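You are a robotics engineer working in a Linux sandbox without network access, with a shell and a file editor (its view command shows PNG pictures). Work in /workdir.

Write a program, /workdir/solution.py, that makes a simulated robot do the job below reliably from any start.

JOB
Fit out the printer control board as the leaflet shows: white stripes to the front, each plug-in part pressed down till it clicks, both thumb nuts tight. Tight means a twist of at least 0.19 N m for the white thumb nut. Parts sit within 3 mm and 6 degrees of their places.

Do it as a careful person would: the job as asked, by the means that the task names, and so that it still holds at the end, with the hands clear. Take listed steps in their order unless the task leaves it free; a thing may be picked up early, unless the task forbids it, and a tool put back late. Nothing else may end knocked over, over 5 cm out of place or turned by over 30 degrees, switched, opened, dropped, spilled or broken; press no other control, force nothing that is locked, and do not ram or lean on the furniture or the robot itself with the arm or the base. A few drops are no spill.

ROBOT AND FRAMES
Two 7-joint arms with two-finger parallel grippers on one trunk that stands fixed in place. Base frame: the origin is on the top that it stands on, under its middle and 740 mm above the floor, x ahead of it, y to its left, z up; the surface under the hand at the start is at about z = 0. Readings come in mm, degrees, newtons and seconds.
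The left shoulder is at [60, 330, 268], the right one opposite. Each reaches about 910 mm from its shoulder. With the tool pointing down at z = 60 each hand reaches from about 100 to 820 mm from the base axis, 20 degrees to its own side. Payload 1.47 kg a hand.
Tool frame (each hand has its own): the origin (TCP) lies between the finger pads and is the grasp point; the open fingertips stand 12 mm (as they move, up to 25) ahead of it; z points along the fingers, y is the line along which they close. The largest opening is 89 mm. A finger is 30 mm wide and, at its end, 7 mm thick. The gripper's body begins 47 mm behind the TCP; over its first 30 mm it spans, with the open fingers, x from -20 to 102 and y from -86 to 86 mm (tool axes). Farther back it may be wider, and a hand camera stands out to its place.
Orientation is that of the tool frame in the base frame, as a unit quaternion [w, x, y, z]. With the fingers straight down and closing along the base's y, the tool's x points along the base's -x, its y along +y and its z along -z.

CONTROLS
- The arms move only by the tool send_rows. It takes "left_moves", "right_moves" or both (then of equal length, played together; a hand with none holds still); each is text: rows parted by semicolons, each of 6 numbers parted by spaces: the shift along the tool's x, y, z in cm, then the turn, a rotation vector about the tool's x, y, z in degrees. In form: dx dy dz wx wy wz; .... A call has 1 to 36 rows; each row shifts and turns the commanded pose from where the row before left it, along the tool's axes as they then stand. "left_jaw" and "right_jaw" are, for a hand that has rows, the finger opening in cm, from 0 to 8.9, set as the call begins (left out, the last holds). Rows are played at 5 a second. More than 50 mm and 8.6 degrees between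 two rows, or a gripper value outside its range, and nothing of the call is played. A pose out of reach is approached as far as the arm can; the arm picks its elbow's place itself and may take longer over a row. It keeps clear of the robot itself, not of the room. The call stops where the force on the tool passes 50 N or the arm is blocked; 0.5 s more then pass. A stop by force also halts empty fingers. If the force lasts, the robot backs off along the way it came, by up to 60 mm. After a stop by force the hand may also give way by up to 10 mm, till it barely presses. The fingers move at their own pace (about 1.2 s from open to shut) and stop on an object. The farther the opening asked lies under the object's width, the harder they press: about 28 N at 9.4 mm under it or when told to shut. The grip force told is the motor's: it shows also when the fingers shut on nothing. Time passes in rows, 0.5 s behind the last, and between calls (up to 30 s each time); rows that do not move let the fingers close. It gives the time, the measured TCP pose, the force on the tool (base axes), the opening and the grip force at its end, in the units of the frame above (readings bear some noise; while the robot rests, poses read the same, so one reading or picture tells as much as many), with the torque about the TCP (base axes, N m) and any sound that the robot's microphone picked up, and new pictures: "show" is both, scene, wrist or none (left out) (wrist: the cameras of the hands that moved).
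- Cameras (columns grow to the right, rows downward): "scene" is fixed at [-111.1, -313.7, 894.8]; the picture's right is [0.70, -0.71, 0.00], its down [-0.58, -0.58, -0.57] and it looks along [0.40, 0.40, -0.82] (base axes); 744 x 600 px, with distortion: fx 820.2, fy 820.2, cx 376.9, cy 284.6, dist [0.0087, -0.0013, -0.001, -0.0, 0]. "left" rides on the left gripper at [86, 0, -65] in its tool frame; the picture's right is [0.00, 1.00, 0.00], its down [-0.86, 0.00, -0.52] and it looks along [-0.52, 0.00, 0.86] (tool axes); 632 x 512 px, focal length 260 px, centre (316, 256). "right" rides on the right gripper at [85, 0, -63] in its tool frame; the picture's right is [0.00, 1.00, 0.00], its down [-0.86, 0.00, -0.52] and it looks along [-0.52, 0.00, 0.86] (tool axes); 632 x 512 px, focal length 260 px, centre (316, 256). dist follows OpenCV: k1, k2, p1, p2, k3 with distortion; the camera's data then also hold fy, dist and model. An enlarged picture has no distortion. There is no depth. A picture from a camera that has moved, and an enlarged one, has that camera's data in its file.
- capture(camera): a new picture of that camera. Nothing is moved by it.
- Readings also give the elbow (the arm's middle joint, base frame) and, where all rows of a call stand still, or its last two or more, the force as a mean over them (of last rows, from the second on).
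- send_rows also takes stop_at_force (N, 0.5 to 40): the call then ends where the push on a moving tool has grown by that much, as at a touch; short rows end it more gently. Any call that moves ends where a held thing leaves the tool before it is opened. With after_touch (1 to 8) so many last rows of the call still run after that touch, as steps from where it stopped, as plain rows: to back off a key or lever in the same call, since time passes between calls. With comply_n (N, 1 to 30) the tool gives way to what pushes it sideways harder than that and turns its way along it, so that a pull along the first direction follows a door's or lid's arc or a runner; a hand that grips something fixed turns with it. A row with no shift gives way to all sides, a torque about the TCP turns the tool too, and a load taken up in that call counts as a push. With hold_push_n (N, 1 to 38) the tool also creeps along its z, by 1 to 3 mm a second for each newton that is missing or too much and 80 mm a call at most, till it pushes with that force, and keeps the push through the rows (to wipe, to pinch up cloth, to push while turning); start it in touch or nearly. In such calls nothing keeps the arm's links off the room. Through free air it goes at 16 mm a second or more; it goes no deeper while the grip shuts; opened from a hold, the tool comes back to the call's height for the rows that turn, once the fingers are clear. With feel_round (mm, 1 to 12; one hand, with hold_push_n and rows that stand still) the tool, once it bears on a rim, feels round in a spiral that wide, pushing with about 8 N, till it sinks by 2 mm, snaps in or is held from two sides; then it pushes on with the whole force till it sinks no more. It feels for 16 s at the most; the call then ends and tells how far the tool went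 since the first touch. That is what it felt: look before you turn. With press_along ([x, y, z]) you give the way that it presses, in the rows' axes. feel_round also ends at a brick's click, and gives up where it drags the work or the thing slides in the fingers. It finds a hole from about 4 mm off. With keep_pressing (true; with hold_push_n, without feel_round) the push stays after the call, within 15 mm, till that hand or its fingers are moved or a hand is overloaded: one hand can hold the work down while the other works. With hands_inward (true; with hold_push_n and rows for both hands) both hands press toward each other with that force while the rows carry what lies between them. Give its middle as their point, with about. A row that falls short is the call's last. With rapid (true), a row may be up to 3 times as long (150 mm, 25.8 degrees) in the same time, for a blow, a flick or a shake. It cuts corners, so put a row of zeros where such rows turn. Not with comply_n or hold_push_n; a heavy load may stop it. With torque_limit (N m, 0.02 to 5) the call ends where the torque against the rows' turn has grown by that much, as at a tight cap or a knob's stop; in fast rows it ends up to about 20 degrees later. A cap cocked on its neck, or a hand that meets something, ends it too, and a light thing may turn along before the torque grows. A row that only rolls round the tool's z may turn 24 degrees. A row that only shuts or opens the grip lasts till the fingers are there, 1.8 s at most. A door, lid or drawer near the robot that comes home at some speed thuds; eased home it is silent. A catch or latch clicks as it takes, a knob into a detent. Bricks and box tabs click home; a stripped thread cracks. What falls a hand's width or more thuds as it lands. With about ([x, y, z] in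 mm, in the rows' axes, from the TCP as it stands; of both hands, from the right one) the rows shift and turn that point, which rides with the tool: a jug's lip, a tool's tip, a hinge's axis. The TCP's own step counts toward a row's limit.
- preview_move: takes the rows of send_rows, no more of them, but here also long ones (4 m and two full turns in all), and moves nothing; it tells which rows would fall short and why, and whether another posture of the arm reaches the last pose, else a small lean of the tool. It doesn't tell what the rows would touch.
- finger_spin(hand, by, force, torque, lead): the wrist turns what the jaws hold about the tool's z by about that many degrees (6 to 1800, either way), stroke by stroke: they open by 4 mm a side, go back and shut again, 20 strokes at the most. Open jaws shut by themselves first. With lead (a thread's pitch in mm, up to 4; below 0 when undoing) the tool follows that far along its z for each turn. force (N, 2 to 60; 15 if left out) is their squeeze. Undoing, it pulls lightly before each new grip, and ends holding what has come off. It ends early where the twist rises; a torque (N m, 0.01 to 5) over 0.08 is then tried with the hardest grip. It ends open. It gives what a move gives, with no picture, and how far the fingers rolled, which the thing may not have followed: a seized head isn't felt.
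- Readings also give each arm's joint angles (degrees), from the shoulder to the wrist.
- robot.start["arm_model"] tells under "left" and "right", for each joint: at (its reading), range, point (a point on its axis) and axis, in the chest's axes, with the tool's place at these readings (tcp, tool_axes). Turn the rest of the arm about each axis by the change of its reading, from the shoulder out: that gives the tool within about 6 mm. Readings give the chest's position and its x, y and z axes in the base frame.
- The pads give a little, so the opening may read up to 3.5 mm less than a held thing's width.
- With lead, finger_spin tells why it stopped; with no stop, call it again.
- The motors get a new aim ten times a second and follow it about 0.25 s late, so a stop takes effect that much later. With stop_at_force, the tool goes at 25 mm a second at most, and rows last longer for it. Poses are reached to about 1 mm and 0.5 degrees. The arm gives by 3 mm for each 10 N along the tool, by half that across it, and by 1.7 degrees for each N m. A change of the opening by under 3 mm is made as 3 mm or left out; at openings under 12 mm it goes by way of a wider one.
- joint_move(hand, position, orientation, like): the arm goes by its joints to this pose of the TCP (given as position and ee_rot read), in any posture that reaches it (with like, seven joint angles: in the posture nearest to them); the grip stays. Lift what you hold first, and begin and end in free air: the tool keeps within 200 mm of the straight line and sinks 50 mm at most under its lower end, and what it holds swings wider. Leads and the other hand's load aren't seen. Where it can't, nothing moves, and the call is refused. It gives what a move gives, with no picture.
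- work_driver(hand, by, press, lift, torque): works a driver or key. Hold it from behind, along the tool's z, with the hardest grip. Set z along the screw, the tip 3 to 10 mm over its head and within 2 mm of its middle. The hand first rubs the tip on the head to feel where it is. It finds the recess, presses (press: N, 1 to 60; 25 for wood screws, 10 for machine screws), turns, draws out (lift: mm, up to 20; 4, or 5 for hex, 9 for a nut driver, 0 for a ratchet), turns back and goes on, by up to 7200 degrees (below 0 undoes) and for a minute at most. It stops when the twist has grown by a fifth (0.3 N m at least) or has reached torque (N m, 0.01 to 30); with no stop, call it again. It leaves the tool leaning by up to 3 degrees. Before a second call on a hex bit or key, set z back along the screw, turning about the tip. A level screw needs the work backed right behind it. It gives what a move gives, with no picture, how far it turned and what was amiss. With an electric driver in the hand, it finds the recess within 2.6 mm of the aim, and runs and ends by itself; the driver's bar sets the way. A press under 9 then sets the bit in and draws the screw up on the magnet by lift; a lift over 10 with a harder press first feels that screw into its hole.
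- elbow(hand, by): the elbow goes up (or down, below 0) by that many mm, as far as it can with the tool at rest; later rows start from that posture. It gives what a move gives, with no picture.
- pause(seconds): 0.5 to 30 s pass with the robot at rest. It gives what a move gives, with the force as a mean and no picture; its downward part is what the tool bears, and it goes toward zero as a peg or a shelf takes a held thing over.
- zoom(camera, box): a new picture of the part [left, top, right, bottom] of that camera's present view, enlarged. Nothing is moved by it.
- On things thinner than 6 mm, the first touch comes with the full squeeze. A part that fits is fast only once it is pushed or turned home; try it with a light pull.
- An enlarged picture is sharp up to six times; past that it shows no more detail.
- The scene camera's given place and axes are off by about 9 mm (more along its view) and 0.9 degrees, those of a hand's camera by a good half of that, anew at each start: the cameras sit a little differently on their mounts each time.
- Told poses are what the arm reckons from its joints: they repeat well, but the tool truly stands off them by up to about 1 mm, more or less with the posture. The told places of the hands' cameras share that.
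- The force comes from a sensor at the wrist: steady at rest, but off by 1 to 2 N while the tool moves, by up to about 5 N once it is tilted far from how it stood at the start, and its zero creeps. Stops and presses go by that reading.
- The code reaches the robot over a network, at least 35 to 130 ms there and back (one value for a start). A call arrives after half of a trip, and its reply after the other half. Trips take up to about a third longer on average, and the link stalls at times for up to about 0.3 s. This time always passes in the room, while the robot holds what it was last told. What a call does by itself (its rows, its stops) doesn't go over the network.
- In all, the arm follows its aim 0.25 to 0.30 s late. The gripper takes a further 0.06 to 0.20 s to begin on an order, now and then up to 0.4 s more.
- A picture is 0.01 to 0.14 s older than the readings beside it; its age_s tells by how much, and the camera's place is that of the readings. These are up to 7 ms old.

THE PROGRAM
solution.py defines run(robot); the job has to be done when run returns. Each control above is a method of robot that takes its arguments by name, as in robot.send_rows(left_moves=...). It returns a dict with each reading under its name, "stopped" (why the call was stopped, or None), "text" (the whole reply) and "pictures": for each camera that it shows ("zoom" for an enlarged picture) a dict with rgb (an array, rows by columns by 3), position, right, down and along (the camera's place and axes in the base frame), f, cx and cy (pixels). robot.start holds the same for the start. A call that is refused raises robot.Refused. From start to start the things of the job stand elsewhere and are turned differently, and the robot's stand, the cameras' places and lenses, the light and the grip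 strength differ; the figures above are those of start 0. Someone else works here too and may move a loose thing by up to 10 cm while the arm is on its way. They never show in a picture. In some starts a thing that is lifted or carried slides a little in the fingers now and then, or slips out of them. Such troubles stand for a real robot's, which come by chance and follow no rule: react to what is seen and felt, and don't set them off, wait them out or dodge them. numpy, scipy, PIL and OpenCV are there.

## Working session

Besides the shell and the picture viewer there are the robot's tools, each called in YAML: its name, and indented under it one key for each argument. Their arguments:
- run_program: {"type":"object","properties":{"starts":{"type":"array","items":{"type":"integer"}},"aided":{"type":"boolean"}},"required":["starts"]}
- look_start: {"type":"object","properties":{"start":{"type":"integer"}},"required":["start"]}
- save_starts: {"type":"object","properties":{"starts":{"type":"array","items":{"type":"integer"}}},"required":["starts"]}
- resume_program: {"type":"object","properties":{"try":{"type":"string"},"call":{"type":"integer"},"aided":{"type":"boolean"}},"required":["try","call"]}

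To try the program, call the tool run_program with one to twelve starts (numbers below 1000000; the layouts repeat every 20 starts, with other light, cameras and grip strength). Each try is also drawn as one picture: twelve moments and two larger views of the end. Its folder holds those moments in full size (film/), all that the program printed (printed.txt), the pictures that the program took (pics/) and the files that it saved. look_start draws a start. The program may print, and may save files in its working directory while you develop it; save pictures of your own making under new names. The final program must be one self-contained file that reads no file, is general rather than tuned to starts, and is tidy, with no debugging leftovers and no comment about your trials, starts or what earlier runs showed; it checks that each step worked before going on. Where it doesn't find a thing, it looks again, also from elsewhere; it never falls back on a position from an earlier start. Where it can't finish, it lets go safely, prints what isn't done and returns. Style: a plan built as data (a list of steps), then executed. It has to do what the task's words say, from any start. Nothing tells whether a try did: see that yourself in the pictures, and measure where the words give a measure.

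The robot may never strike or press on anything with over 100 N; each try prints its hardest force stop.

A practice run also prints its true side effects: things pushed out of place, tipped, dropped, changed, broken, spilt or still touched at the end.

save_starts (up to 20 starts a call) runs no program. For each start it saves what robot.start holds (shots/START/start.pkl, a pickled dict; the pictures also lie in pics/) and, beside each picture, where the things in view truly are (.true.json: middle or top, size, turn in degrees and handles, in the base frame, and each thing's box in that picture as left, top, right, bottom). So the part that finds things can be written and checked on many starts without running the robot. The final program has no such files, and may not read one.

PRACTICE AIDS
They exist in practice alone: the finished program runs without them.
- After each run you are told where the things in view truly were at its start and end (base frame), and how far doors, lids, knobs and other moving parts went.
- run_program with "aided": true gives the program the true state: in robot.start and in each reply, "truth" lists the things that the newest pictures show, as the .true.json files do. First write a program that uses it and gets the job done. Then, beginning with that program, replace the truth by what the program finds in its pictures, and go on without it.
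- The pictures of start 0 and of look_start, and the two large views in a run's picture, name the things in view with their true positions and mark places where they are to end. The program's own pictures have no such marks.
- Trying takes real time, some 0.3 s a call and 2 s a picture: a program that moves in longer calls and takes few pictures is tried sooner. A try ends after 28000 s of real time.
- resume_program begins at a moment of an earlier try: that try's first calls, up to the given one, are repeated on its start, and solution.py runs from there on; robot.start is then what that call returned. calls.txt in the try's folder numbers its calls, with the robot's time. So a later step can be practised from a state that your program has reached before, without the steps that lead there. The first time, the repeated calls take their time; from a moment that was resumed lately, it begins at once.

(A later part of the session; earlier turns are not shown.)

View /workdir/view/a.png

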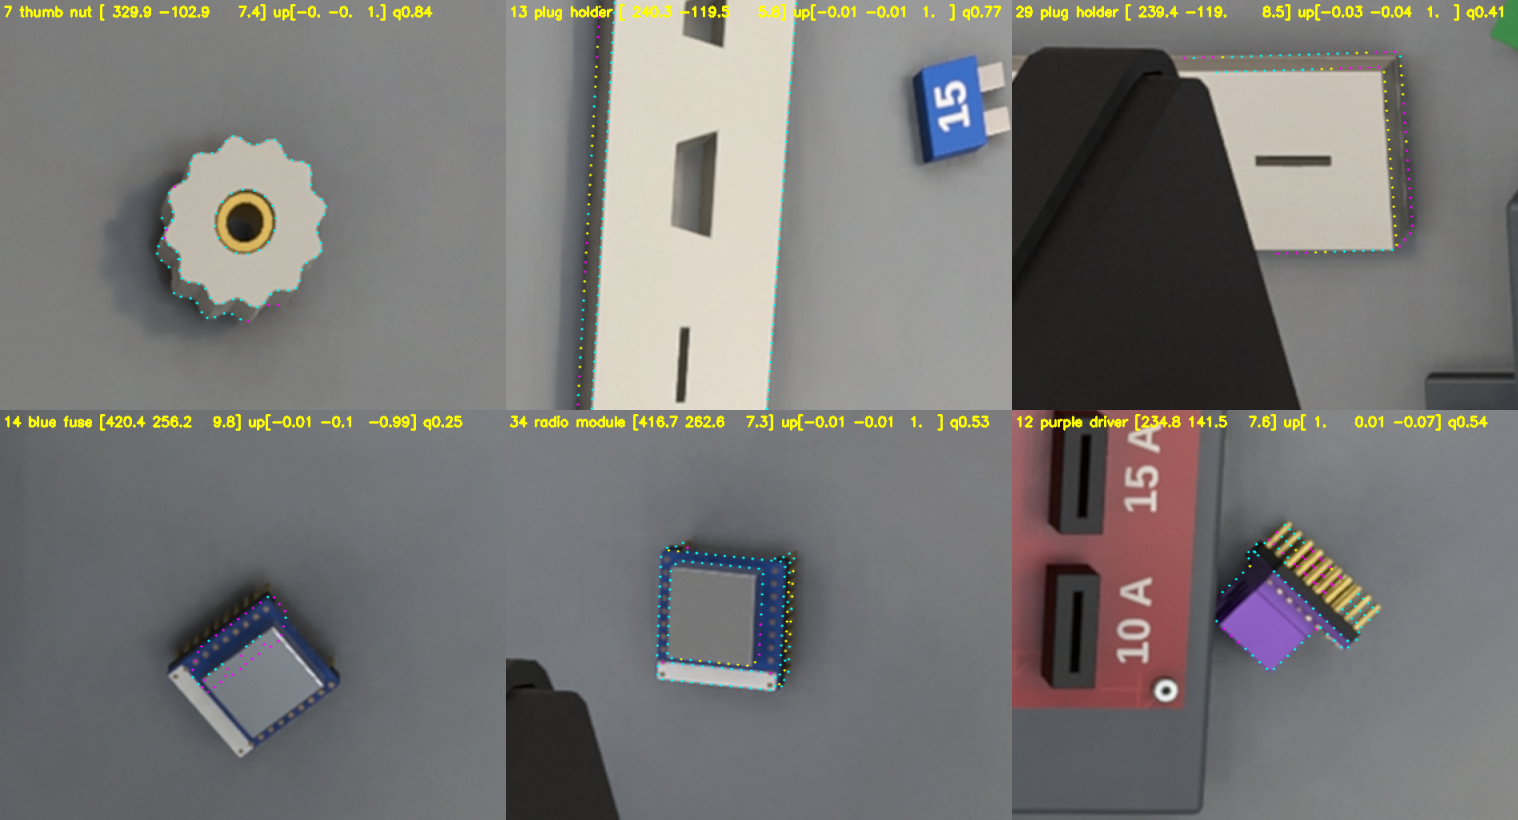

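```bash
cd /workdir && wc -l dev/src/*.py dev/*.py && cat dev/src/00_head.py dev/src/10_solids.py
```

```text
  109 dev/src/00_head.py
   95 dev/src/10_solids.py
  179 dev/src/20_vision.py
  155 dev/src/30_catalogue.py
  119 dev/src/40_room.py
  176 dev/src/45_recognise.py
  283 dev/src/50_arms.py
  174 dev/src/60_lookout.py
   46 dev/ba0.py
    5 dev/build.py
   12 dev/chk_survey.py
   32 dev/fit_board.py
   48 dev/fit_parts.py
   20 dev/fit_parts2.py
   25 dev/kin0.py
   52 dev/lib0.py
   71 dev/mods.py
   13 dev/mont.py
   14 dev/show.py
    8 dev/t1.py
    7 dev/t2.py
    9 dev/tab.py
   29 dev/x_debug.py
    9 dev/x_survey.py
 1690 total
"""Fits out the printer control board in the order of its leaflet.

Lengths are in mm, angles in degrees, and poses are 4 x 4 matrices. The board and its parts have x to the
right, y to the back and z up, with a part's origin at the middle of its lowest face.
"""
import functools
import itertools
from collections import namedtuple
from dataclasses import dataclass, field

import cv2
import numpy as np
from scipy import ndimage
from scipy.sparse.csgraph import dijkstra
from scipy.spatial import ConvexHull, cKDTree
from scipy.spatial.transform import Rotation

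HANDS = ("left", "right")
X, Y, Z = np.eye(3)


class Trouble(Exception):
    """A step did not work."""


# ---------------------------------------------------------------- poses

def unit(v):
    v = np.asarray(v, float)
    return v / np.maximum(np.linalg.norm(v, axis=-1, keepdims=True), 1e-12)


def frame(axes=np.eye(3), origin=(0, 0, 0)):
    pose = np.eye(4)
    pose[:3, :3], pose[:3, 3] = axes, origin
    return pose


def square_frame(axes, origin):
    """A frame from its three axes, given with rounding errors."""
    return frame(Rotation.from_matrix(np.transpose(axes)).as_matrix(), origin)


def shift(*by):
    return frame(origin=np.ravel(by))


def twist(v):
    """A shift v[:3] and a rotation vector v[3:]."""
    return frame(cv2.Rodrigues(np.radians(np.asarray(v[3:], float)))[0], v[:3])


def turn(axis, angle):
    return twist(np.r_[0, 0, 0, unit(axis) * angle])


def inverse(pose):
    return frame(pose[:3, :3].T, -pose[:3, :3].T @ pose[:3, 3])


def carry(pose, points):
    return np.asarray(points, float) @ pose[:3, :3].T + pose[:3, 3]


def about(point, move):
    """The same move, with its turn about a point."""
    return shift(point) @ move @ shift(-np.asarray(point, float))


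def difference(a, b):
    """The twist that leads from a to b, in a's axes."""
    step = inverse(a) @ b
    return np.r_[step[:3, 3], Rotation.from_matrix(step[:3, :3]).as_rotvec(degrees=True)]


def apart(a, b):
    step = difference(a, b)
    return np.linalg.norm(step[:3]), np.linalg.norm(step[3:])


def between(a, b, count):
    """Evenly spaced poses on the straight way from a to b, with b as the last."""
    step = difference(a, b)
    return [a @ twist(step * (i + 1) / count) for i in range(count)]


def heading(v):
    return np.degrees(np.arctan2(v[1], v[0]))


def angle_between(a, b):
    return np.degrees(np.arccos(np.clip(unit(a) @ unit(b), -1, 1)))


def aligning(a, b):
    """The shortest turn that takes direction a to direction b."""
    axis = np.cross(a, b)
    if np.linalg.norm(axis) < 1e-9:
        axis = np.cross(a, Y if abs(unit(a)[1]) < 0.9 else X)
    return turn(axis, angle_between(a, b))


def tool_frame(along, camera_side, origin=(0, 0, 0)):
    along, side = unit(along), unit(camera_side)
    return frame(np.c_[side, np.cross(along, side), along], origin)


DOWN = tool_frame(-Z, -X)


# ---------------------------------------------------------------- shapes

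# "pale" stands for steel and for the sides of white things, which may show darker or brighter than the table.
PAINTS = {
    "green": (50, 145, 65), "purple": (100, 40, 135), "red": (205, 38, 32), "blue": (42, 95, 185),
    "navy": (28, 58, 125), "orange": (215, 105, 30), "gold": (160, 125, 55), "pcb": (145, 35, 40),
    "black": (34, 34, 34), "slate": (70, 72, 76), "white": (215, 208, 192), "pale": (140, 138, 134),
    "table": (120, 120, 120), "shade": (12, 12, 12),
}
PAINT = {name: index for index, name in enumerate(PAINTS)}

Solid = namedtuple("Solid", "corners paint bevel traced")


def prism(outline, z0, z1, paint, bevel=0.0, traced=True):
    """A convex prism on an anticlockwise outline. The edges of a traced solid are sought in pictures."""
    outline = np.asarray(outline, float)
    rings = [np.c_[outline, np.full(len(outline), z)] for z in (z0, z1)]
    return Solid(np.concatenate(rings), PAINT[paint], bevel, traced)


def box(x, y, width, depth, z0, z1, paint, bevel=0.0, traced=True):
    outline = np.array([(-1, -1), (1, -1), (1, 1), (-1, 1)]) * (width / 2, depth / 2) + (x, y)
    return prism(outline, z0, z1, paint, bevel, traced)


def disc(x, y, diameter, z0, z1, paint, bevel=0.0, traced=True, sides=20):
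    angles = np.arange(sides) * 2 * np.pi / sides
    return prism(np.c_[np.cos(angles), np.sin(angles)] * diameter / 2 + (x, y), z0, z1, paint, bevel, traced)


def wedge(x, y, front, back, depth, z0, z1, paint, bevel=0.0, traced=True):
    outline = np.array([(-front, -depth), (front, -depth), (back, depth), (-back, depth)]) / 2 + (x, y)
    return prism(outline, z0, z1, paint, bevel, traced)


def rounded(width, depth, radius, steps=4):
    angles = np.linspace(0, np.pi / 2, steps)
    arc = np.c_[np.cos(angles), np.sin(angles)] * radius + (width / 2 - radius, depth / 2 - radius)
    half = np.r_[arc, arc[::-1] * (-1, 1)]
    return np.r_[half, -half]


def moved(pose, solid, **changes):
    return solid._replace(corners=carry(pose, solid.corners), **changes)


class Shape:
    """A union of convex solids, with their planes and edges."""

    def __init__(self, solids):
        self.solids = list(solids)
        self.corners = np.concatenate([s.corners for s in self.solids])
        self.low, self.high = self.corners.min(0), self.corners.max(0)
        self.middle = (self.low + self.high) / 2
        self.radius = np.linalg.norm(self.corners - self.middle, axis=1).max()
        self.paints = np.array([s.paint for s in self.solids])
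        planes, edges, self.first_planes = [], [], []
        for index, solid in enumerate(self.solids):
            foot, top = np.split(solid.corners, 2)
            count, up = len(foot), unit(top[0] - foot[0])
            sides = unit(np.cross(np.roll(foot, -1, 0) - foot, up))
            ups = np.tile(up, (count, 1))
            self.first_planes.append(sum(map(len, planes)))
            planes.append(np.c_[np.r_[sides, [up, -up]], np.r_[(sides * foot).sum(1), up @ top[0], -up @ foot[0]]])
            for group in ((foot, np.roll(foot, -1, 0), sides, -ups), (top, np.roll(top, -1, 0), sides, ups),
                          (foot, top, sides, np.roll(sides, 1, 0))):
                edges.append(np.c_[np.hstack(group), np.tile((index, solid.bevel, solid.traced), (count, 1))])
        self.planes, edges = np.concatenate(planes), np.concatenate(edges)
        edges = edges[edges[:, 14] > 0]
        self.start, self.end, self.face, self.other_face = np.split(edges[:, :12], 4, axis=1)
        self.owner, self.bevel = edges[:, 12].astype(int), edges[:, 13]

    def cast(self, eye, rays, grow=0.0):
        """The depth at which each ray enters the shape (inf: never), and the solid it enters."""
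        slope = (self.planes[:, :3] @ rays.T).astype(np.float32)
        slope[np.abs(slope) < 1e-9] = 1e-9
        depth = (self.planes[:, 3] + grow - self.planes[:, :3] @ eye).astype(np.float32)[:, None] / slope
        entry = np.maximum.reduceat(np.where(slope < 0, depth, -np.inf), self.first_planes)
        leave = np.minimum.reduceat(np.where(slope > 0, depth, np.inf), self.first_planes)
        entry[(entry >= leave) | (entry <= 0)] = np.inf
        return entry.min(0), entry.argmin(0)

    def distance(self, points):
        """A lower bound on the distance of each point from the shape; below zero inside."""
        beyond = self.planes[:, :3] @ points.T - self.planes[:, 3:]
        return np.maximum.reduceat(beyond, self.first_planes).min(0)

    def edge_points(self, edges, shares, outward):
        """Points on edges, set on the bevel where its surface faces outward."""
        a, b = self.face[edges], self.other_face[edges]
        sharp = self.start[edges] + shares[:, None] * (self.end - self.start)[edges]
        return sharp + self.bevel[edges, None] * (outward - (a + b) / (1 + (a * b).sum(1))[:, None])
```

```bash
cd /workdir && cat dev/src/20_vision.py dev/src/30_catalogue.py
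```

```text
# ---------------------------------------------------------------- fitting shapes to pictures

def tone(rgb):
    """Log colour with brightness played down, so that steps in it hardly depend on the light."""
    logs = np.log(np.asarray(rgb, np.float32) + 10)
    return logs - 0.7 * logs.mean(-1, keepdims=True)


def hue(tones):
    return tones - tones.mean(-1, keepdims=True)


TONES = tone(list(PAINTS.values()))
GREYISH = np.array([name in ("pale", "white", "table", "slate") for name in PAINTS])
STRONG_HUE = np.array([name in ("green", "purple", "red", "blue", "navy", "orange") for name in PAINTS])


class View:
    """A picture from a hand's camera, balanced by gains so that the table is grey."""

    def __init__(self, picture, tool, mount, gains=1.0):
        self.rgb = picture["rgb"].astype(np.float32) * np.float32(gains)
        self.size = np.array(self.rgb.shape[1::-1])
        self.focal, self.centre = picture["f"], np.array([picture["cx"], picture["cy"]]) - 0.5
        self.tool, self.pose = tool, tool @ mount
        self.blurs = {}

    def blurred(self, sigma):
        if sigma not in self.blurs:
            self.blurs[sigma] = cv2.GaussianBlur(self.rgb, (0, 0), sigma)
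        return self.blurs[sigma]

    def pixels(self, in_camera):
        return in_camera[..., :2] / np.maximum(in_camera[..., 2:], 1e-3) * self.focal + self.centre

    def rays(self, pixels):
        return np.c_[(pixels - self.centre) / self.focal, np.ones(len(pixels))]

    def project(self, points):
        return self.pixels(carry(inverse(self.pose), points))

    def shows(self, pixels, margin=0):
        return ((pixels >= margin) & (pixels < self.size - margin)).all(-1)

    def on_level(self, pixels, z):
        """Where the rays through these pixels meet the level z."""
        rays = self.rays(np.atleast_2d(pixels)) @ self.pose[:3, :3].T
        return self.pose[:3, 3] + rays * ((z - self.pose[2, 3]) / np.minimum(rays[:, 2], -1e-3))[:, None]


Outline = namedtuple("Outline", "edges shares outward points pixels normals inner outer scale")


def cast_pixels(view, shape, placing, pixels, grow=0.0):
    back = inverse(placing)
    return shape.cast(back[:3, 3], view.rays(pixels) @ back[:3, :3].T, grow)


def outline_of(view, shape, placing, others=(), spacing=6):
    """Samples of the visible borders between paints. Placings lead from a shape's frame to the camera's."""
    eye = inverse(placing)[:3, 3]
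    to_eye = eye - shape.start
    facing = (shape.face * to_eye).sum(1) > 0
    edges = np.flatnonzero(facing != ((shape.other_face * to_eye).sum(1) > 0))
    ends = [view.pixels(carry(placing, p[edges])) for p in (shape.start, shape.end)]
    counts = np.clip(np.linalg.norm(ends[1] - ends[0], axis=1) / spacing + 0.5, 0, 120).astype(int)
    along = unit(np.repeat(ends[1] - ends[0], counts, 0))
    shares = (np.arange(counts.sum()) - np.repeat(np.cumsum(counts) - counts, counts) + 0.5) / np.repeat(counts, counts)
    edges = np.repeat(edges, counts)
    run = (shape.end - shape.start)[edges]
    sharp = shape.start[edges] + shares[:, None] * run
    outward = unit(np.cross(run, sharp - eye))
    outward *= np.sign((outward * (shape.face + shape.other_face)[edges]).sum(1))[:, None]
    in_camera = carry(placing, sharp)
    pixels = view.pixels(in_camera)
    normals = along[:, ::-1] * (1, -1)
    normals *= np.sign((normals * (view.pixels(carry(placing, sharp + outward)) - pixels)).sum(1))[:, None]
    keep = np.flatnonzero(view.shows(pixels, 5) & (in_camera[:, 2] > 20))
    if len(keep):
        sides = np.concatenate([pixels[keep] + normals[keep] * by for by in (-1.5, 1.5)])
        depth, solid = cast_pixels(view, shape, placing, sides)
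        paint = np.where(np.isfinite(depth), shape.paints[solid], PAINT["table"])
        depth, hidden = np.split(depth, 2), np.zeros(len(keep), bool)
        inner, outer = np.split(paint, 2)
        for other, other_placing in others:
            far, met = cast_pixels(view, other, other_placing, pixels[keep], 0.5)
            hidden |= far < in_camera[keep, 2] - 1.5
            outer = np.where(far < depth[1], other.paints[met], outer)
            depth[1] = np.minimum(depth[1], far)
        visible = (inner == shape.paints[shape.owner[edges[keep]]]) & (inner != outer) & ~hidden
        visible &= np.isfinite(depth[0]) & (np.minimum(*depth) > in_camera[keep, 2] - 2.5)
        keep, inner, outer = keep[visible], inner[visible], outer[visible]
    else:
        inner = outer = keep
    points = shape.edge_points(edges[keep], shares[keep], outward[keep])
    return Outline(edges[keep], shares[keep], outward[keep], points, view.pixels(carry(placing, points)),
                   normals[keep], inner, outer, in_camera[keep, 2] / view.focal)


def seek_edges(view, outline, reach):
    """For each sample, the pixel within reach (mm) where its paints meet, and how clear that is (0 to 1)."""
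    reach = max(reach / np.median(outline.scale), 2.5)
    stride = max(1.0, reach / 14)
    steps = np.arange(-int(reach / stride) - 4, int(reach / stride) + 5) * stride
    line = outline.pixels[:, None] + steps[:, None] * outline.normals[:, None]
    sideways = outline.normals[:, None, ::-1] * (1.2, -1.2) * stride
    image = view.blurred(round(stride) * 0.5)
    profile = sum(cv2.remap(image, (line + k * sideways).astype(np.float32), None, cv2.INTER_LINEAR,
                            borderMode=cv2.BORDER_REPLICATE) for k in (-1, 0, 1)) / 3
    tones = tone((profile[:, 1:] + profile[:, :-1]) / 2)
    inside, outside = tones[:, 2:-5], tones[:, 5:-2]
    expected = TONES[outline.inner] - TONES[outline.outer]
    size = np.linalg.norm(expected, axis=1)[:, None] + 1e-6
    score = ((inside - outside) * expected[:, None]).sum(2) / size / np.clip(size, 0.3, 0.8)
    pale = (outline.inner == PAINT["pale"]) | (outline.outer == PAINT["pale"])
    either_way = pale & GREYISH[outline.inner] & GREYISH[outline.outer]
    score = np.where(either_way[:, None], np.linalg.norm(inside - outside, axis=2) / 0.3, score)
    own = hue(TONES[outline.inner])
    own = own / np.maximum((own * own).sum(1, keepdims=True), 1e-6)
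    within, beyond = ((hue(side) * own[:, None]).sum(2) for side in (inside, outside))
    beyond -= np.maximum((hue(TONES[outline.outer]) * own).sum(1), 0)[:, None]
    fitting = np.clip(within * 4 - 0.4, 0, 1) * np.clip(1.6 - beyond * 3, 0.1, 1)
    score = np.minimum(score, 1) * np.where(STRONG_HUE[outline.inner, None], fitting, 1)
    peak = np.zeros(score.shape, bool)
    peak[:, 1:-1] = (score[:, 1:-1] >= score[:, :-2]) & (score[:, 1:-1] > score[:, 2:])
    score = np.sqrt(np.clip(score, 0, 1)) * peak
    best = np.argmax(score * (1 - 0.35 * (steps[4:-4] / reach) ** 2), axis=1)
    rows = np.arange(len(best))
    clear = score[rows, best]
    window = profile[rows[:, None], best[:, None] + np.arange(1, 8)]
    span = window[:, 0] - window[:, -1]
    share = ((window - window[:, -1:]) * span[:, None]).sum(2) / np.maximum((span * span).sum(1), 1)[:, None]
    offset = steps[best + 4] + stride * (np.clip(share[:, 1:-1], 0, 1).sum(1) - 2.5)
    return outline.pixels + offset[:, None] * outline.normals, np.where(clear > 0.35, clear, 0)


Sight = namedtuple("Sight", "view shape placing others", defaults=((),))
Fit = namedtuple("Fit", "values support samples spread")


def fit_edges(sights, sigmas, reaches, values=None):
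    """Finds the values for which each sight's placing(values) lays its shape on the edges in its picture.

    The values are held to zero by their sigmas. Support is the share of the outline that was found in place.
    """
    sigmas = np.asarray(sigmas, float)
    values = np.zeros(len(sigmas)) if values is None else np.array(values, float)
    support, samples, normal = 0.0, 0, np.diag(sigmas ** -2)
    for reach in reaches:
        matches = []
        for sight in sights:
            outline = outline_of(sight.view, sight.shape, sight.placing(values), sight.others, 9 if reach > 0.7 else 6)
            if len(outline.points) > 5:
                matches.append((sight, outline, *seek_edges(sight.view, outline, reach)))
        if not matches:
            return Fit(values, 0.0, 0, sigmas)

        def errors(trial):
            return np.concatenate([((s.view.pixels(carry(s.placing(trial), o.points)) - found) * o.normals).sum(1)
                                   * o.scale for s, o, found, _ in matches])

        clear = np.concatenate([m[3] for m in matches])
        grain = np.concatenate([m[1].scale for m in matches])
        trust = np.concatenate([np.full(len(m[3]), min(1, 60 / len(m[3]))) for m in matches])
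        error = errors(values)
        slopes = np.array([errors(values + step) - error for step in np.eye(len(values)) * 0.01]).T / 0.01
        step = np.zeros(len(values))
        for cutoff in (1.2, 1.0, 0.8, 0.6, 0.5, 0.5):
            limit = np.maximum(cutoff * reach, 1.2 * grain)
            weight = np.clip(1 - ((error + slopes @ step) / limit) ** 2, 0, 1) ** 2
            weight *= clear * trust / (0.06 + 0.3 * grain + 0.1 * reach) ** 2
            normal = slopes.T @ (slopes * weight[:, None]) + np.diag(sigmas ** -2)
            step = -np.linalg.solve(normal, slopes.T @ (weight * error) + values / sigmas ** 2)
        values = values + step
        near = np.abs(error + slopes @ step) < 0.12 + grain
        support, samples = np.mean(near & (clear > 0)), len(clear)
    return Fit(values, support, samples, np.sqrt(np.diag(np.linalg.inv(normal))))



# ---------------------------------------------------------------- the kit and the fingers

PCB_TOP, SOCKET_TOP, POST_TOP, STUD_TOP = 12.4, 20.7, 45.7, 62.7
DRIVER_SOCKETS = {name: (28 * (i - 2), 20) for i, name in enumerate(("X", "Y", "Z", "E0", "E1"))}
FUSE_SOCKETS = {"10 A": (-63, -27), "15 A": (-34, -27)}
TERMINAL_SOCKETS = {"POWER": (-3, -27), "BED": (24, -27)}
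RADIO_SOCKET = (60, -27)
STUDS = {"left stud": (-90, 20), "right stud": (90, 20)}
FRONT_FACE = frame(np.c_[X, Z, -Y])


def pin_socket(x, y, width, depth, rows_apart, slot, stripe, stripe_y):
    slots = [box(x + side * rows_apart / 2, y, 1.7, slot, SOCKET_TOP, SOCKET_TOP + 0.02, "shade") for side in (-1, 1)]
    return [box(x, y, width, depth, PCB_TOP, SOCKET_TOP, "black", 0.3), *slots,
            box(x, y + stripe_y, stripe, 2.67, PCB_TOP, PCB_TOP + 0.02, "white")]


def board_shape():
    solids = [box(0, 0, 203.4, 111.5, 0, 10.4, "slate", 1), box(0, 0, 160, 100, 10.4, PCB_TOP, "pcb")]
    for x, y in DRIVER_SOCKETS.values():
        solids += pin_socket(x, y, 17.9, 23.4, 12.7, 19.2, 14.2, -14.3)
    solids += pin_socket(*RADIO_SOCKET, 25.55, 28.4, 20.32, 24.3, 24.2, -18.3)
    for x, y in FUSE_SOCKETS.values():
        solids += [box(x, y, 21.5, 8, PCB_TOP, SOCKET_TOP, "black", 0.3),
                   box(x, y, 15.25, 1.72, SOCKET_TOP, SOCKET_TOP + 0.02, "shade")]
    for (x, y), width in zip(TERMINAL_SOCKETS.values(), (25.5, 15.4)):
        solids.append(box(x, y, width, 12.45, PCB_TOP, SOCKET_TOP + 0.1, "green", 0.3))
    for x, y in STUDS.values():
        solids += [disc(x, y, 15.9, 10.4, POST_TOP, "slate", 0.5), disc(x, y, 6, POST_TOP, STUD_TOP, "pale", 0.5, sides=12),
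                   box(np.sign(x) * 111, 0, 20, 22, 0, 5, "slate", traced=False)]
    solids += [box(x, -6.5, 6.93, 6.93, PCB_TOP, PCB_TOP + 1.7, "black") for x in (-66.5, -41.5, -16.5, 8.5)]
    solids += [disc(x, 44, 5.6, PCB_TOP, PCB_TOP + 6, "pale", traced=False, sides=8) for x in (-42, -14, 14, 42)]
    return Shape(solids)


def headers(rows_apart, pins):
    solids = []
    for x in (-rows_apart / 2, rows_apart / 2):
        solids.append(box(x, 0, 2.56, 2.54 * pins, 6, 8.5, "black", 0.26))
        solids += [box(x, 2.54 * (i - (pins - 1) / 2), 0.87, 0.87, 0, 6, "gold") for i in range(pins)]
    return solids


def driver_shape(paint):
    return Shape(headers(12.7, 8) + [box(0, 0, 15.3, 20.2, 8.5, 10.1, paint, 0.2),
                                     box(0, 2.23, 10.3, 13.3, 10.1, 22.4, paint),
                                     box(0, -8.17, 14.5, 3.3, 10.1, 10.13, "white")])


def radio_shape():
    return Shape(headers(20.32, 10) + [box(0, 0, 22.8, 25.3, 8.5, 10.1, "navy", 0.2),
                                       box(0, 2.5, 15.9, 17.9, 10.1, 14.3, "pale", 0.4),
                                       box(0, -10.7, 22.2, 3.4, 10.1, 10.13, "white")])


def fuse_shape(paint):
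    return Shape([box(0, 0, 19, 5.2, 6.4, 18.95, paint, 0.65)] + [box(x, 0, 5, 0.9, 0, 6.4, "pale") for x in (-4.7, 4.7)])


def terminal_shape(width):
    poles = round(width / 5.5)
    screws = [disc(5.08 * (i - (poles - 1) / 2), 0, 3.6, 23, 23.3, "pale", traced=False, sides=8) for i in range(poles)]
    return Shape([box(0, 0, width, 12.45, 8, 23, "green", 0.6),
                  wedge(0, 0, width - 1.4, width - 6.2, 7.8, 0, 8, "green", 0.6), *screws])


def bridge_shape():
    fans = [prism(rounded(39.8, 39.8, 2.7) + (x, 0), 4.8, 14.8, "black", 0.3) for x in (-24, 24)]
    holes = [disc(x, 0, 7.35, 4.8, 4.82, "table", sides=12) for x in (-90, 90)]
    return Shape([prism(rounded(202, 44, 9.7), 0, 4.8, "orange", 0.3)] + fans + holes)


def nut_shape():
    lobe = [(11.6, -3.2), (13.8, -0.57), (13.8, 0.57), (11.6, 3.2)]
    solids = [disc(0, 0, 17.8, 0, 4.8, "pale", sides=12), disc(0, 0, 10.45, 14.55, 14.8, "gold", sides=16),
              disc(0, 0, 6.7, 14.8, 14.82, "black", traced=False, sides=12),
              disc(0, 0, 6.7, -0.02, 0, "black", traced=False, sides=12)]
    for z0, z1, paint in ((4.8, 14.5, "pale"), (14.5, 14.55, "white")):
        solids.append(disc(0, 0, 24, z0, z1, paint, traced=False, sides=12))
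        solids += [moved(turn(Z, angle), prism(lobe, z0, z1, paint)) for angle in range(15, 360, 30)]
    return Shape(solids)


def holder_shape():
    return Shape([box(0, 0, 148, 40, 0, 10.45, "pale"), box(0, 0, 148, 40, 10.45, 10.5, "white")])


@dataclass(eq=False)
class Kind:
    """A kind of thing. Heights are on its own z.

    paint: the colour by which it is spotted. period: the turn after which it looks the same.
    head: the heights for the fingertips of the hand that fits it, best first.
    waist: the height up to which the hand that picks it up may cover it, so that its head stays free.
    """
    name: str
    shape: Shape
    paint: str
    period: int = 360
    head: tuple = ()
    waist: float = 0.0
    depth: float = 0.0


BOARD = Kind("board", board_shape(), "red")
GREEN_DRIVER = Kind("green driver", driver_shape("green"), "green", 360, (13,), 10.5, 6)
PURPLE_DRIVER = Kind("purple driver", driver_shape("purple"), "purple", 360, (13,), 10.5, 6)
RED_FUSE = Kind("red fuse", fuse_shape("red"), "red", 180, (13,), 10.5, 6.4)
BLUE_FUSE = Kind("blue fuse", fuse_shape("blue"), "blue", 180, (13,), 10.5, 6.4)
WIDE_BLOCK = Kind("wide terminal block", terminal_shape(22), "green", 360, (15.5,), 13, 8)
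NARROW_BLOCK = Kind("narrow terminal block", terminal_shape(11.9), "green", 360, (15.5,), 13, 8)
RADIO = Kind("radio module", radio_shape(), "blue", 360, (7.2, 11), 8.5, 6)
BRIDGE = Kind("fan bridge", bridge_shape(), "orange", 180, (6.5, 9, 11.5), 4)
NUT = Kind("thumb nut", nut_shape(), "white", 30, (6.5, 9), 4)
HOLDER = Kind("plug holder", holder_shape(), "white", 180)
KINDS = (GREEN_DRIVER, PURPLE_DRIVER, RED_FUSE, BLUE_FUSE, WIDE_BLOCK, NARROW_BLOCK, RADIO, BRIDGE, NUT, HOLDER)

FINGER_HALF_WIDTH, WIDEST = 15.5, 88.0


def tip_reach(opening):
    """How far the fingertips stand ahead of the TCP."""
    return np.sqrt(55 ** 2 - (opening / 2 - 9) ** 2) - 29.6


def both_fingers(opening):
    """Each finger's frame in the tool's: its origin at the tip, on the pad, and y outward."""
    return [turn(Z, side) @ shift(0, opening / 2, tip_reach(opening)) for side in (0, 180)]


@functools.lru_cache(64)
def fingers_shape(opening):
    layers = (prism(rounded(30, 40, 3) + (0, 21.3), 0, 2, "black"), prism(rounded(32, 42, 5) + (0, 20.8), 2, 6.9, "black", 0.3),
              box(0, 37.5, 16, 50, 6.9, 13.85, "black", 0.3), box(0, 60, 30, 56, 1, 28, "black", traced=False))
    return Shape(moved(finger @ inverse(FRONT_FACE), layer) for finger in both_fingers(opening) for layer in layers)


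def finger_balls(opening):
    """Small balls (x, y, z, radius) that trace the skin of both fingers."""
    skin = [*itertools.product(np.linspace(-14.5, 14.5, 7), (1, 6), (-1, -5, -10, -17, -26)),
            *itertools.product((-7, 0, 7), (10, 13), (-13, -19, -27))]
    points = np.concatenate([carry(finger, skin) for finger in both_fingers(opening)])
    return np.c_[points, np.ones(len(points))]


def hand_balls(opening):
    """Balls that cover the hand behind its fingers."""
    half, tip = opening / 2, tip_reach(opening)
    sides = [(0, half + 10, tip - 42, 17), (0, half + 29, tip - 62, 16), (0, half / 2 + 35, -68, 20),
             (0, 28, -65, 28), (0, 22, -100, 36)]
    middle = [(0, 0, -65, 28), (0, 0, -135, 48), (0, 0, -175, 45), (-46, 0, -97, 26), (92, 0, -75, 26),
              (66, 0, -103, 20), (0, 0, -215, 50), (0, 0, -260, 55)]
    return np.r_[sides, np.multiply(sides, (1, -1, 1, 1)), middle]
```

```bash
cd /workdir && cat dev/src/40_room.py dev/src/45_recognise.py
```

```text
# ---------------------------------------------------------------- what is on the table

@dataclass(eq=False)
class Thing:
    kind: Kind
    pose: np.ndarray
    quality: float = 1.0
    weight: float = 0.0
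    fixed: bool = False
    shots: tuple = ()

    @property
    def middle(self):
        return carry(self.pose, self.kind.shape.middle)

    def distance(self, points):
        return self.kind.shape.distance(carry(inverse(self.pose), points))


def grown(mask, by):
    return cv2.dilate(mask.astype(np.uint8), cv2.getStructuringElement(cv2.MORPH_ELLIPSE, (2 * by + 1,) * 2)) > 0


def silhouette(view, solids, pose):
    mask = np.zeros(view.rgb.shape[:2], np.uint8)
    for solid in solids:
        in_camera = carry(inverse(view.pose) @ pose, solid.corners)
        if in_camera[:, 2].min() > 10:
            cv2.fillConvexPoly(mask, cv2.convexHull(view.pixels(in_camera).round().astype(np.int32)), 1)
    return mask > 0


def ball_silhouettes(view, balls):
    mask = np.zeros(view.rgb.shape[:2], np.uint8)
    around = unit(np.array([p for p in itertools.product((-1, 0, 1), repeat=3) if any(p)]))
    for ball in balls:
        in_camera = carry(inverse(view.pose), ball[:3] + around * ball[3] * 1.08)
        in_camera = in_camera[in_camera[:, 2] > 10]
        if len(in_camera) > 2:
            cv2.fillConvexPoly(mask, cv2.convexHull(view.pixels(in_camera).round().astype(np.int32)), 1)
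    return mask > 0


def smooth_regions(view, hidden):
    """The wide regions of a picture that hold no edge, widest first."""
    logs = np.log(view.blurred(1.2) + 10)
    slope = np.hypot(*(cv2.Sobel(logs, cv2.CV_32F, *order) / 8 for order in ((1, 0), (0, 1)))).max(2)
    regions, count = ndimage.label(~grown(slope > 0.022, 1) & ~hidden)
    areas = np.bincount(regions.ravel(), minlength=count + 1)[1:]
    return [regions == index + 1 for index in np.argsort(-areas) if areas[index] > 300]


class Room:
    """The things that are known, and a grid of cells for all else.

    A cell is blocked if the table was never seen through it and it rests on blocked cells.
    """

    CELL, CORNER, COUNTS = 6.0, np.array((-90, -660, 3)), (135, 220, 48)

    def __init__(self):
        self.things = []
        self.unseen = np.ones(self.COUNTS, bool)
        self.blocked = self.skin = None

    def centres(self, cells):
        return np.argwhere(cells).astype(np.float32) * self.CELL + self.CORNER.astype(np.float32)

    def open_up(self, is_free):
        self.unseen[self.unseen] = ~is_free(self.centres(self.unseen))
        self.skin = None

    def carve(self, view, clear_pixels):
        def is_free(points):
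            pixels = view.project(points).round().astype(int)
            shown = view.shows(pixels)
            shown[shown] = clear_pixels[pixels[shown, 1], pixels[shown, 0]]
            return shown
        self.open_up(is_free)

    def cells_of(self, points):
        return tuple(np.clip(((points - self.CORNER) / self.CELL).round().astype(int), 0, np.subtract(self.COUNTS, 1)).T)

    def bare_table(self, view, hidden):
        """The pixels that show the table: smooth regions over ground known to be free and, from afar, the widest."""
        mask = np.zeros(hidden.shape, bool)
        for region in smooth_regions(view, hidden):
            ground = view.on_level(np.argwhere(region)[::25, ::-1], 0)
            on_grid = (np.abs((ground - self.CORNER)[:, :2] / self.CELL / self.COUNTS[:2] - 0.5) < 0.5).all(1)
            widest = not mask.any() and view.pose[2, 3] > 350 and region.mean() > 0.1 and on_grid.mean() > 0.6
            if widest or (on_grid & ~self.unseen[self.cells_of(ground)]).mean() > 0.6:
                mask |= region
        return mask

    def distance_to_unknown(self, points):
        if self.skin is None:
            self.blocked = self.unseen.copy()
            for layer in range(1, self.COUNTS[2]):
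                self.blocked[..., layer] &= grown(self.blocked[..., layer - 1], 1)
            self.skin = cKDTree(self.centres(self.blocked & ~ndimage.binary_erosion(self.blocked)))
        distance = np.minimum(self.skin.query(points, distance_upper_bound=110)[0], 110)
        inside = self.blocked[self.cells_of(points)] & (points[:, 2] < self.COUNTS[2] * self.CELL)
        return np.where(inside, -distance, distance - self.CELL / 3)

    def distance_to_things(self, points, without=()):
        distance = np.full(len(points), 110.0)
        for thing in self.things:
            near = np.linalg.norm(points - thing.middle, axis=1) < thing.kind.shape.radius + 80
            if thing not in without and near.any():
                distance[near] = np.minimum(distance[near], thing.distance(points[near]))
        return distance

    def clearance(self, balls, without=()):
        """How far each ball (x, y, z, radius) is from everything on the table, and from the table."""
        points = balls[..., :3].reshape(-1, 3)
        distance = np.minimum.reduce([points[:, 2], self.distance_to_unknown(points), self.distance_to_things(points, without)])
        return distance.reshape(balls.shape[:-1]) - balls[..., 3]


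# ---------------------------------------------------------------- recognising things

LOG_PAINTS = np.log(np.array(list(PAINTS.values()), np.float32) + 10)
LIGHT_RANGE = np.array([0.75 if name == "pale" else 0.42 for name in PAINTS], np.float32)
Spot = namedtuple("Spot", "paint point length")
Shot = namedtuple("Shot", "view others")


def paint_costs(rgb):
    """How badly each paint explains each colour, allowing for shade and sheen."""
    logs = np.log(rgb + 10)[..., None, :]
    own, seen = hue(LOG_PAINTS), hue(logs)
    strength = np.clip((seen * own).sum(-1) / np.maximum((own * own).sum(-1), 1e-6), 0.5, 1.4)
    off_hue = ((seen - strength[..., None] * own) ** 2).sum(-1) / (0.1 + 0.2 * np.linalg.norm(own, axis=-1)) ** 2
    off_light = np.maximum(np.abs(logs.mean(-1) - LOG_PAINTS.mean(-1) + 0.12) - LIGHT_RANGE, 0) ** 2 / 0.2 ** 2
    return np.minimum(off_hue + off_light, 4)


def table_light(view, table):
    """For each pixel, how bright the table is round it, as a multiple of its usual grey."""
    light = view.rgb.mean(2) / PAINTS["table"][0]
    sums = [cv2.blur(np.float32(layer), (51, 51)) + 0.002 for layer in (light * table, table)]
    return sums[0] / sums[1]


def paint_masks(view, light):
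    """The pixels in each of the paints by which things are spotted."""
    logs = np.log(view.blurred(0.6) / light[..., None] + 10)
    names = ("green", "purple", "red", "blue", "orange")
    likeness = hue(logs) @ unit(hue(LOG_PAINTS[[PAINT[name] for name in names]])).T
    strong = likeness.max(2) > np.maximum(0.17, 0.85 * np.linalg.norm(hue(logs), axis=2))
    masks = {name: strong & (likeness.argmax(2) == index) for index, name in enumerate(names)}
    masks["white"] = ~strong & (view.blurred(0.6).mean(2) > 1.25 * light * PAINTS["table"][0])
    return masks


def spots_in(view, masks, ground):
    """The patches of these masks that border on the ground, with their places and lengths."""
    spots = []
    for name, mask in masks.items():
        patches, _ = ndimage.label(grown(mask, 1))
        for index, window in enumerate(ndimage.find_objects(patches), 1):
            pixels = np.argwhere((patches[window] == index) & mask[window])[:, ::-1] + (window[1].start, window[0].start)
            if len(pixels) < 5:
                continue
            around = tuple(slice(max(span.start - 12, 0), span.stop + 12) for span in window)
            centre, sides, _ = cv2.minAreaRect(np.float32(view.on_level(pixels, 10)[:, :2]))
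            if ground[around].mean() > 0.1:
                spots.append(Spot(name, np.r_[centre, 10], max(sides)))
    return spots


def kinds_like(spot):
    return [kind for kind in KINDS if kind.paint == spot.paint and 0.35 < spot.length / kind.shape.radius < 3.6]


@functools.cache
def rest_poses(kind):
    """The ways in which the kind can lie on a level, with its middle over the origin."""
    shape, downs = kind.shape, [-Z]
    facets = ConvexHull(shape.corners).equations if kind.head else []
    bases = []
    for facet in facets:
        corners = shape.corners[shape.corners @ facet[:3] + facet[3] > -0.1]
        base = cv2.convexHull(np.float32(carry(aligning(facet[:3], Z), corners - shape.middle)[:, :2]))
        if cv2.pointPolygonTest(base, (0, 0), True) > -1 and np.ptp(shape.corners @ facet[:3]) < 50:
            bases.append((cv2.contourArea(base), facet[:3]))
    for area, down in sorted(bases, key=lambda base: -base[0]):
        twins = [carry(turn(Z, angle), down) for angle in range(0, 360, kind.period)]
        if area > 25 and all(angle_between(twin, known) > 20 for twin in twins for known in downs):
            downs.append(down)
    poses = [aligning(down, -Z) @ shift(-shape.middle) for down in downs]
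    return [shift(0, 0, -carry(pose, shape.corners)[:, 2].min()) @ pose for pose in poses]


def pixel_grid(view, point, half_width, step):
    """A square of pixels round a point, step mm apart."""
    scale = view.focal / carry(inverse(view.pose), point)[2]
    steps = np.arange(-int(half_width / step), int(half_width / step) + 1) * step * scale
    return (np.stack(np.meshgrid(steps, steps), -1) + view.project(point)).astype(np.float32), step * scale


def paint_gains(view, grid, stride, point, others):
    """How much better than the known background each paint explains each pixel; nothing where others hide the point."""
    rgb = cv2.remap(view.blurred(max(round(stride * 0.8), 1) / 2), grid, None, cv2.INTER_LINEAR, borderMode=cv2.BORDER_REPLICATE)
    costs, pixels = paint_costs(rgb).reshape(-1, len(PAINTS)), grid.reshape(-1, 2)
    background, shown = np.minimum(costs[:, PAINT["table"]], 2.5), view.shows(pixels)
    for shape, placing in others:
        depth, solid = cast_pixels(view, shape, placing, pixels)
        known = costs[np.arange(len(costs)), shape.paints[solid]]
        background = np.where(np.isfinite(depth), np.minimum(background, known), background)
        shown &= depth > carry(inverse(view.pose), point)[2] - 4
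    return ((background[:, None] - costs) * shown[:, None]).reshape(*grid.shape[:2], -1).astype(np.float32)


def painted(view, thing, grid):
    depth, solid = cast_pixels(view, thing.kind.shape, inverse(view.pose) @ thing.pose, grid.reshape(-1, 2))
    return np.where(np.isfinite(depth), thing.kind.shape.paints[solid], -1).reshape(grid.shape[:2])


def guesses(view, others, kind, point, level):
    """The likeliest poses of the kind near a point, by sliding its rest poses over the picture."""
    step, slack = kind.shape.radius / 11, 8
    grid, stride = pixel_grid(view, point, step * (12.5 + slack), step)
    gains, found = paint_gains(view, grid, stride, point, others), []
    for rest in rest_poses(kind):
        height, upright = level + carry(rest, kind.shape.middle)[2], abs(rest[2, 2]) > 0.99
        yaws = range(0, kind.period if upright else 360, 15 if kind.shape.radius < 30 else 6)
        tried = []
        for yaw in yaws:
            def lying_at(pixel):
                return Thing(kind, shift(*view.on_level(pixel, height)[0, :2], level) @ turn(Z, yaw) @ rest)
            paints = painted(view, lying_at(view.project(point)), grid[slack:-slack, slack:-slack])
            scores = sum(cv2.matchTemplate(gains[..., paint], np.float32(paints == paint), cv2.TM_CCORR)
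                         for paint in np.unique(kind.shape.paints))
            row, column = np.unravel_index(scores.argmax(), scores.shape)
            tried.append((scores.max() * step ** 2, lying_at(grid[row + 12, column + 12])))
        found += [guess for before, guess, after in zip(tried[-1:] + tried, tried, tried[1:] + tried[:1])
                  if guess[0] >= max(before[0], after[0])]
    return found


def colour_match(view, others, thing):
    """The weight of colour that the thing explains in a picture, and its share of what lies there."""
    shape = thing.kind.shape
    step = shape.radius / 22
    grid, stride = pixel_grid(view, thing.middle, shape.radius * 1.1, step)
    gains, paints = paint_gains(view, grid, stride, thing.middle, others), painted(view, thing, grid)
    weight = max((np.take_along_axis(gains, paints[..., None], 2)[..., 0] * (paints >= 0)).sum(), 0)
    at_best = np.maximum(gains[..., np.unique(shape.paints)].max(2), 0)[grown(paints >= 0, 2)].sum()
    return weight * step ** 2, weight / max(at_best, 1)


def refine(shots, thing, sigmas, reaches):
    """The thing moved onto its edges in these shots. The first counts as exact; the others may be a little off."""
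    middle = thing.middle

    def pose_for(values):
        return about(middle, twist(values[:6])) @ thing.pose

    def sight(index, view, others):
        back = inverse(view.pose)
        return Sight(view, thing.kind.shape, others=others, placing=lambda values: back @ shift(
            values[3 * index + 3:][:3] * (index > 0)) @ pose_for(values))

    sights = [sight(index, *shot) for index, shot in enumerate(shots)]
    fit = fit_edges(sights, np.r_[sigmas, [0.4] * 3 * (len(shots) - 1)], reaches)
    found = Thing(thing.kind, pose_for(fit.values), shots=tuple(shots))
    found.weight, share = np.mean([colour_match(*shot, found) for shot in shots], axis=0)
    found.quality = fit.support * min(fit.samples / 15, 1) * np.sqrt(share)
    return found


def settled(thing):
    """The thing slid along the line of sight till it lies on the table, if it is about there or under it."""
    lowest = carry(thing.pose, thing.kind.shape.corners)[:, 2].min()
    if lowest < 3:
        sight = thing.middle - thing.shots[0].view.pose[:3, 3]
        thing.pose = shift(-sight * lowest / sight[2]) @ thing.pose
        thing.quality /= max(1, -lowest / 3)
    return thing


def recognise(shots, kinds, point, levels=(0,)):
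    """The thing of one of these kinds that explains the shots best near a point, or None."""
    ranked = [sorted(guesses(*shots[0], kind, point, level), key=lambda guess: -guess[0])[:4]
              for kind in kinds for level in levels]
    best, found = max((group[0][0] for group in ranked), default=0), []
    for score, guess in itertools.chain(*ranked):
        if score > 0.6 * max(best, 1):
            size = guess.kind.shape.radius
            sigmas, reaches = (5, 5, 2.5, 150 / size, 150 / size, 12), (size / 14 + 1.5, 2, 1.2, 0.7, 0.5)
            found.append(settled(refine(shots, guess, sigmas, reaches)))
    return max(found, key=lambda thing: thing.weight * (0.3 + thing.quality), default=None)
```

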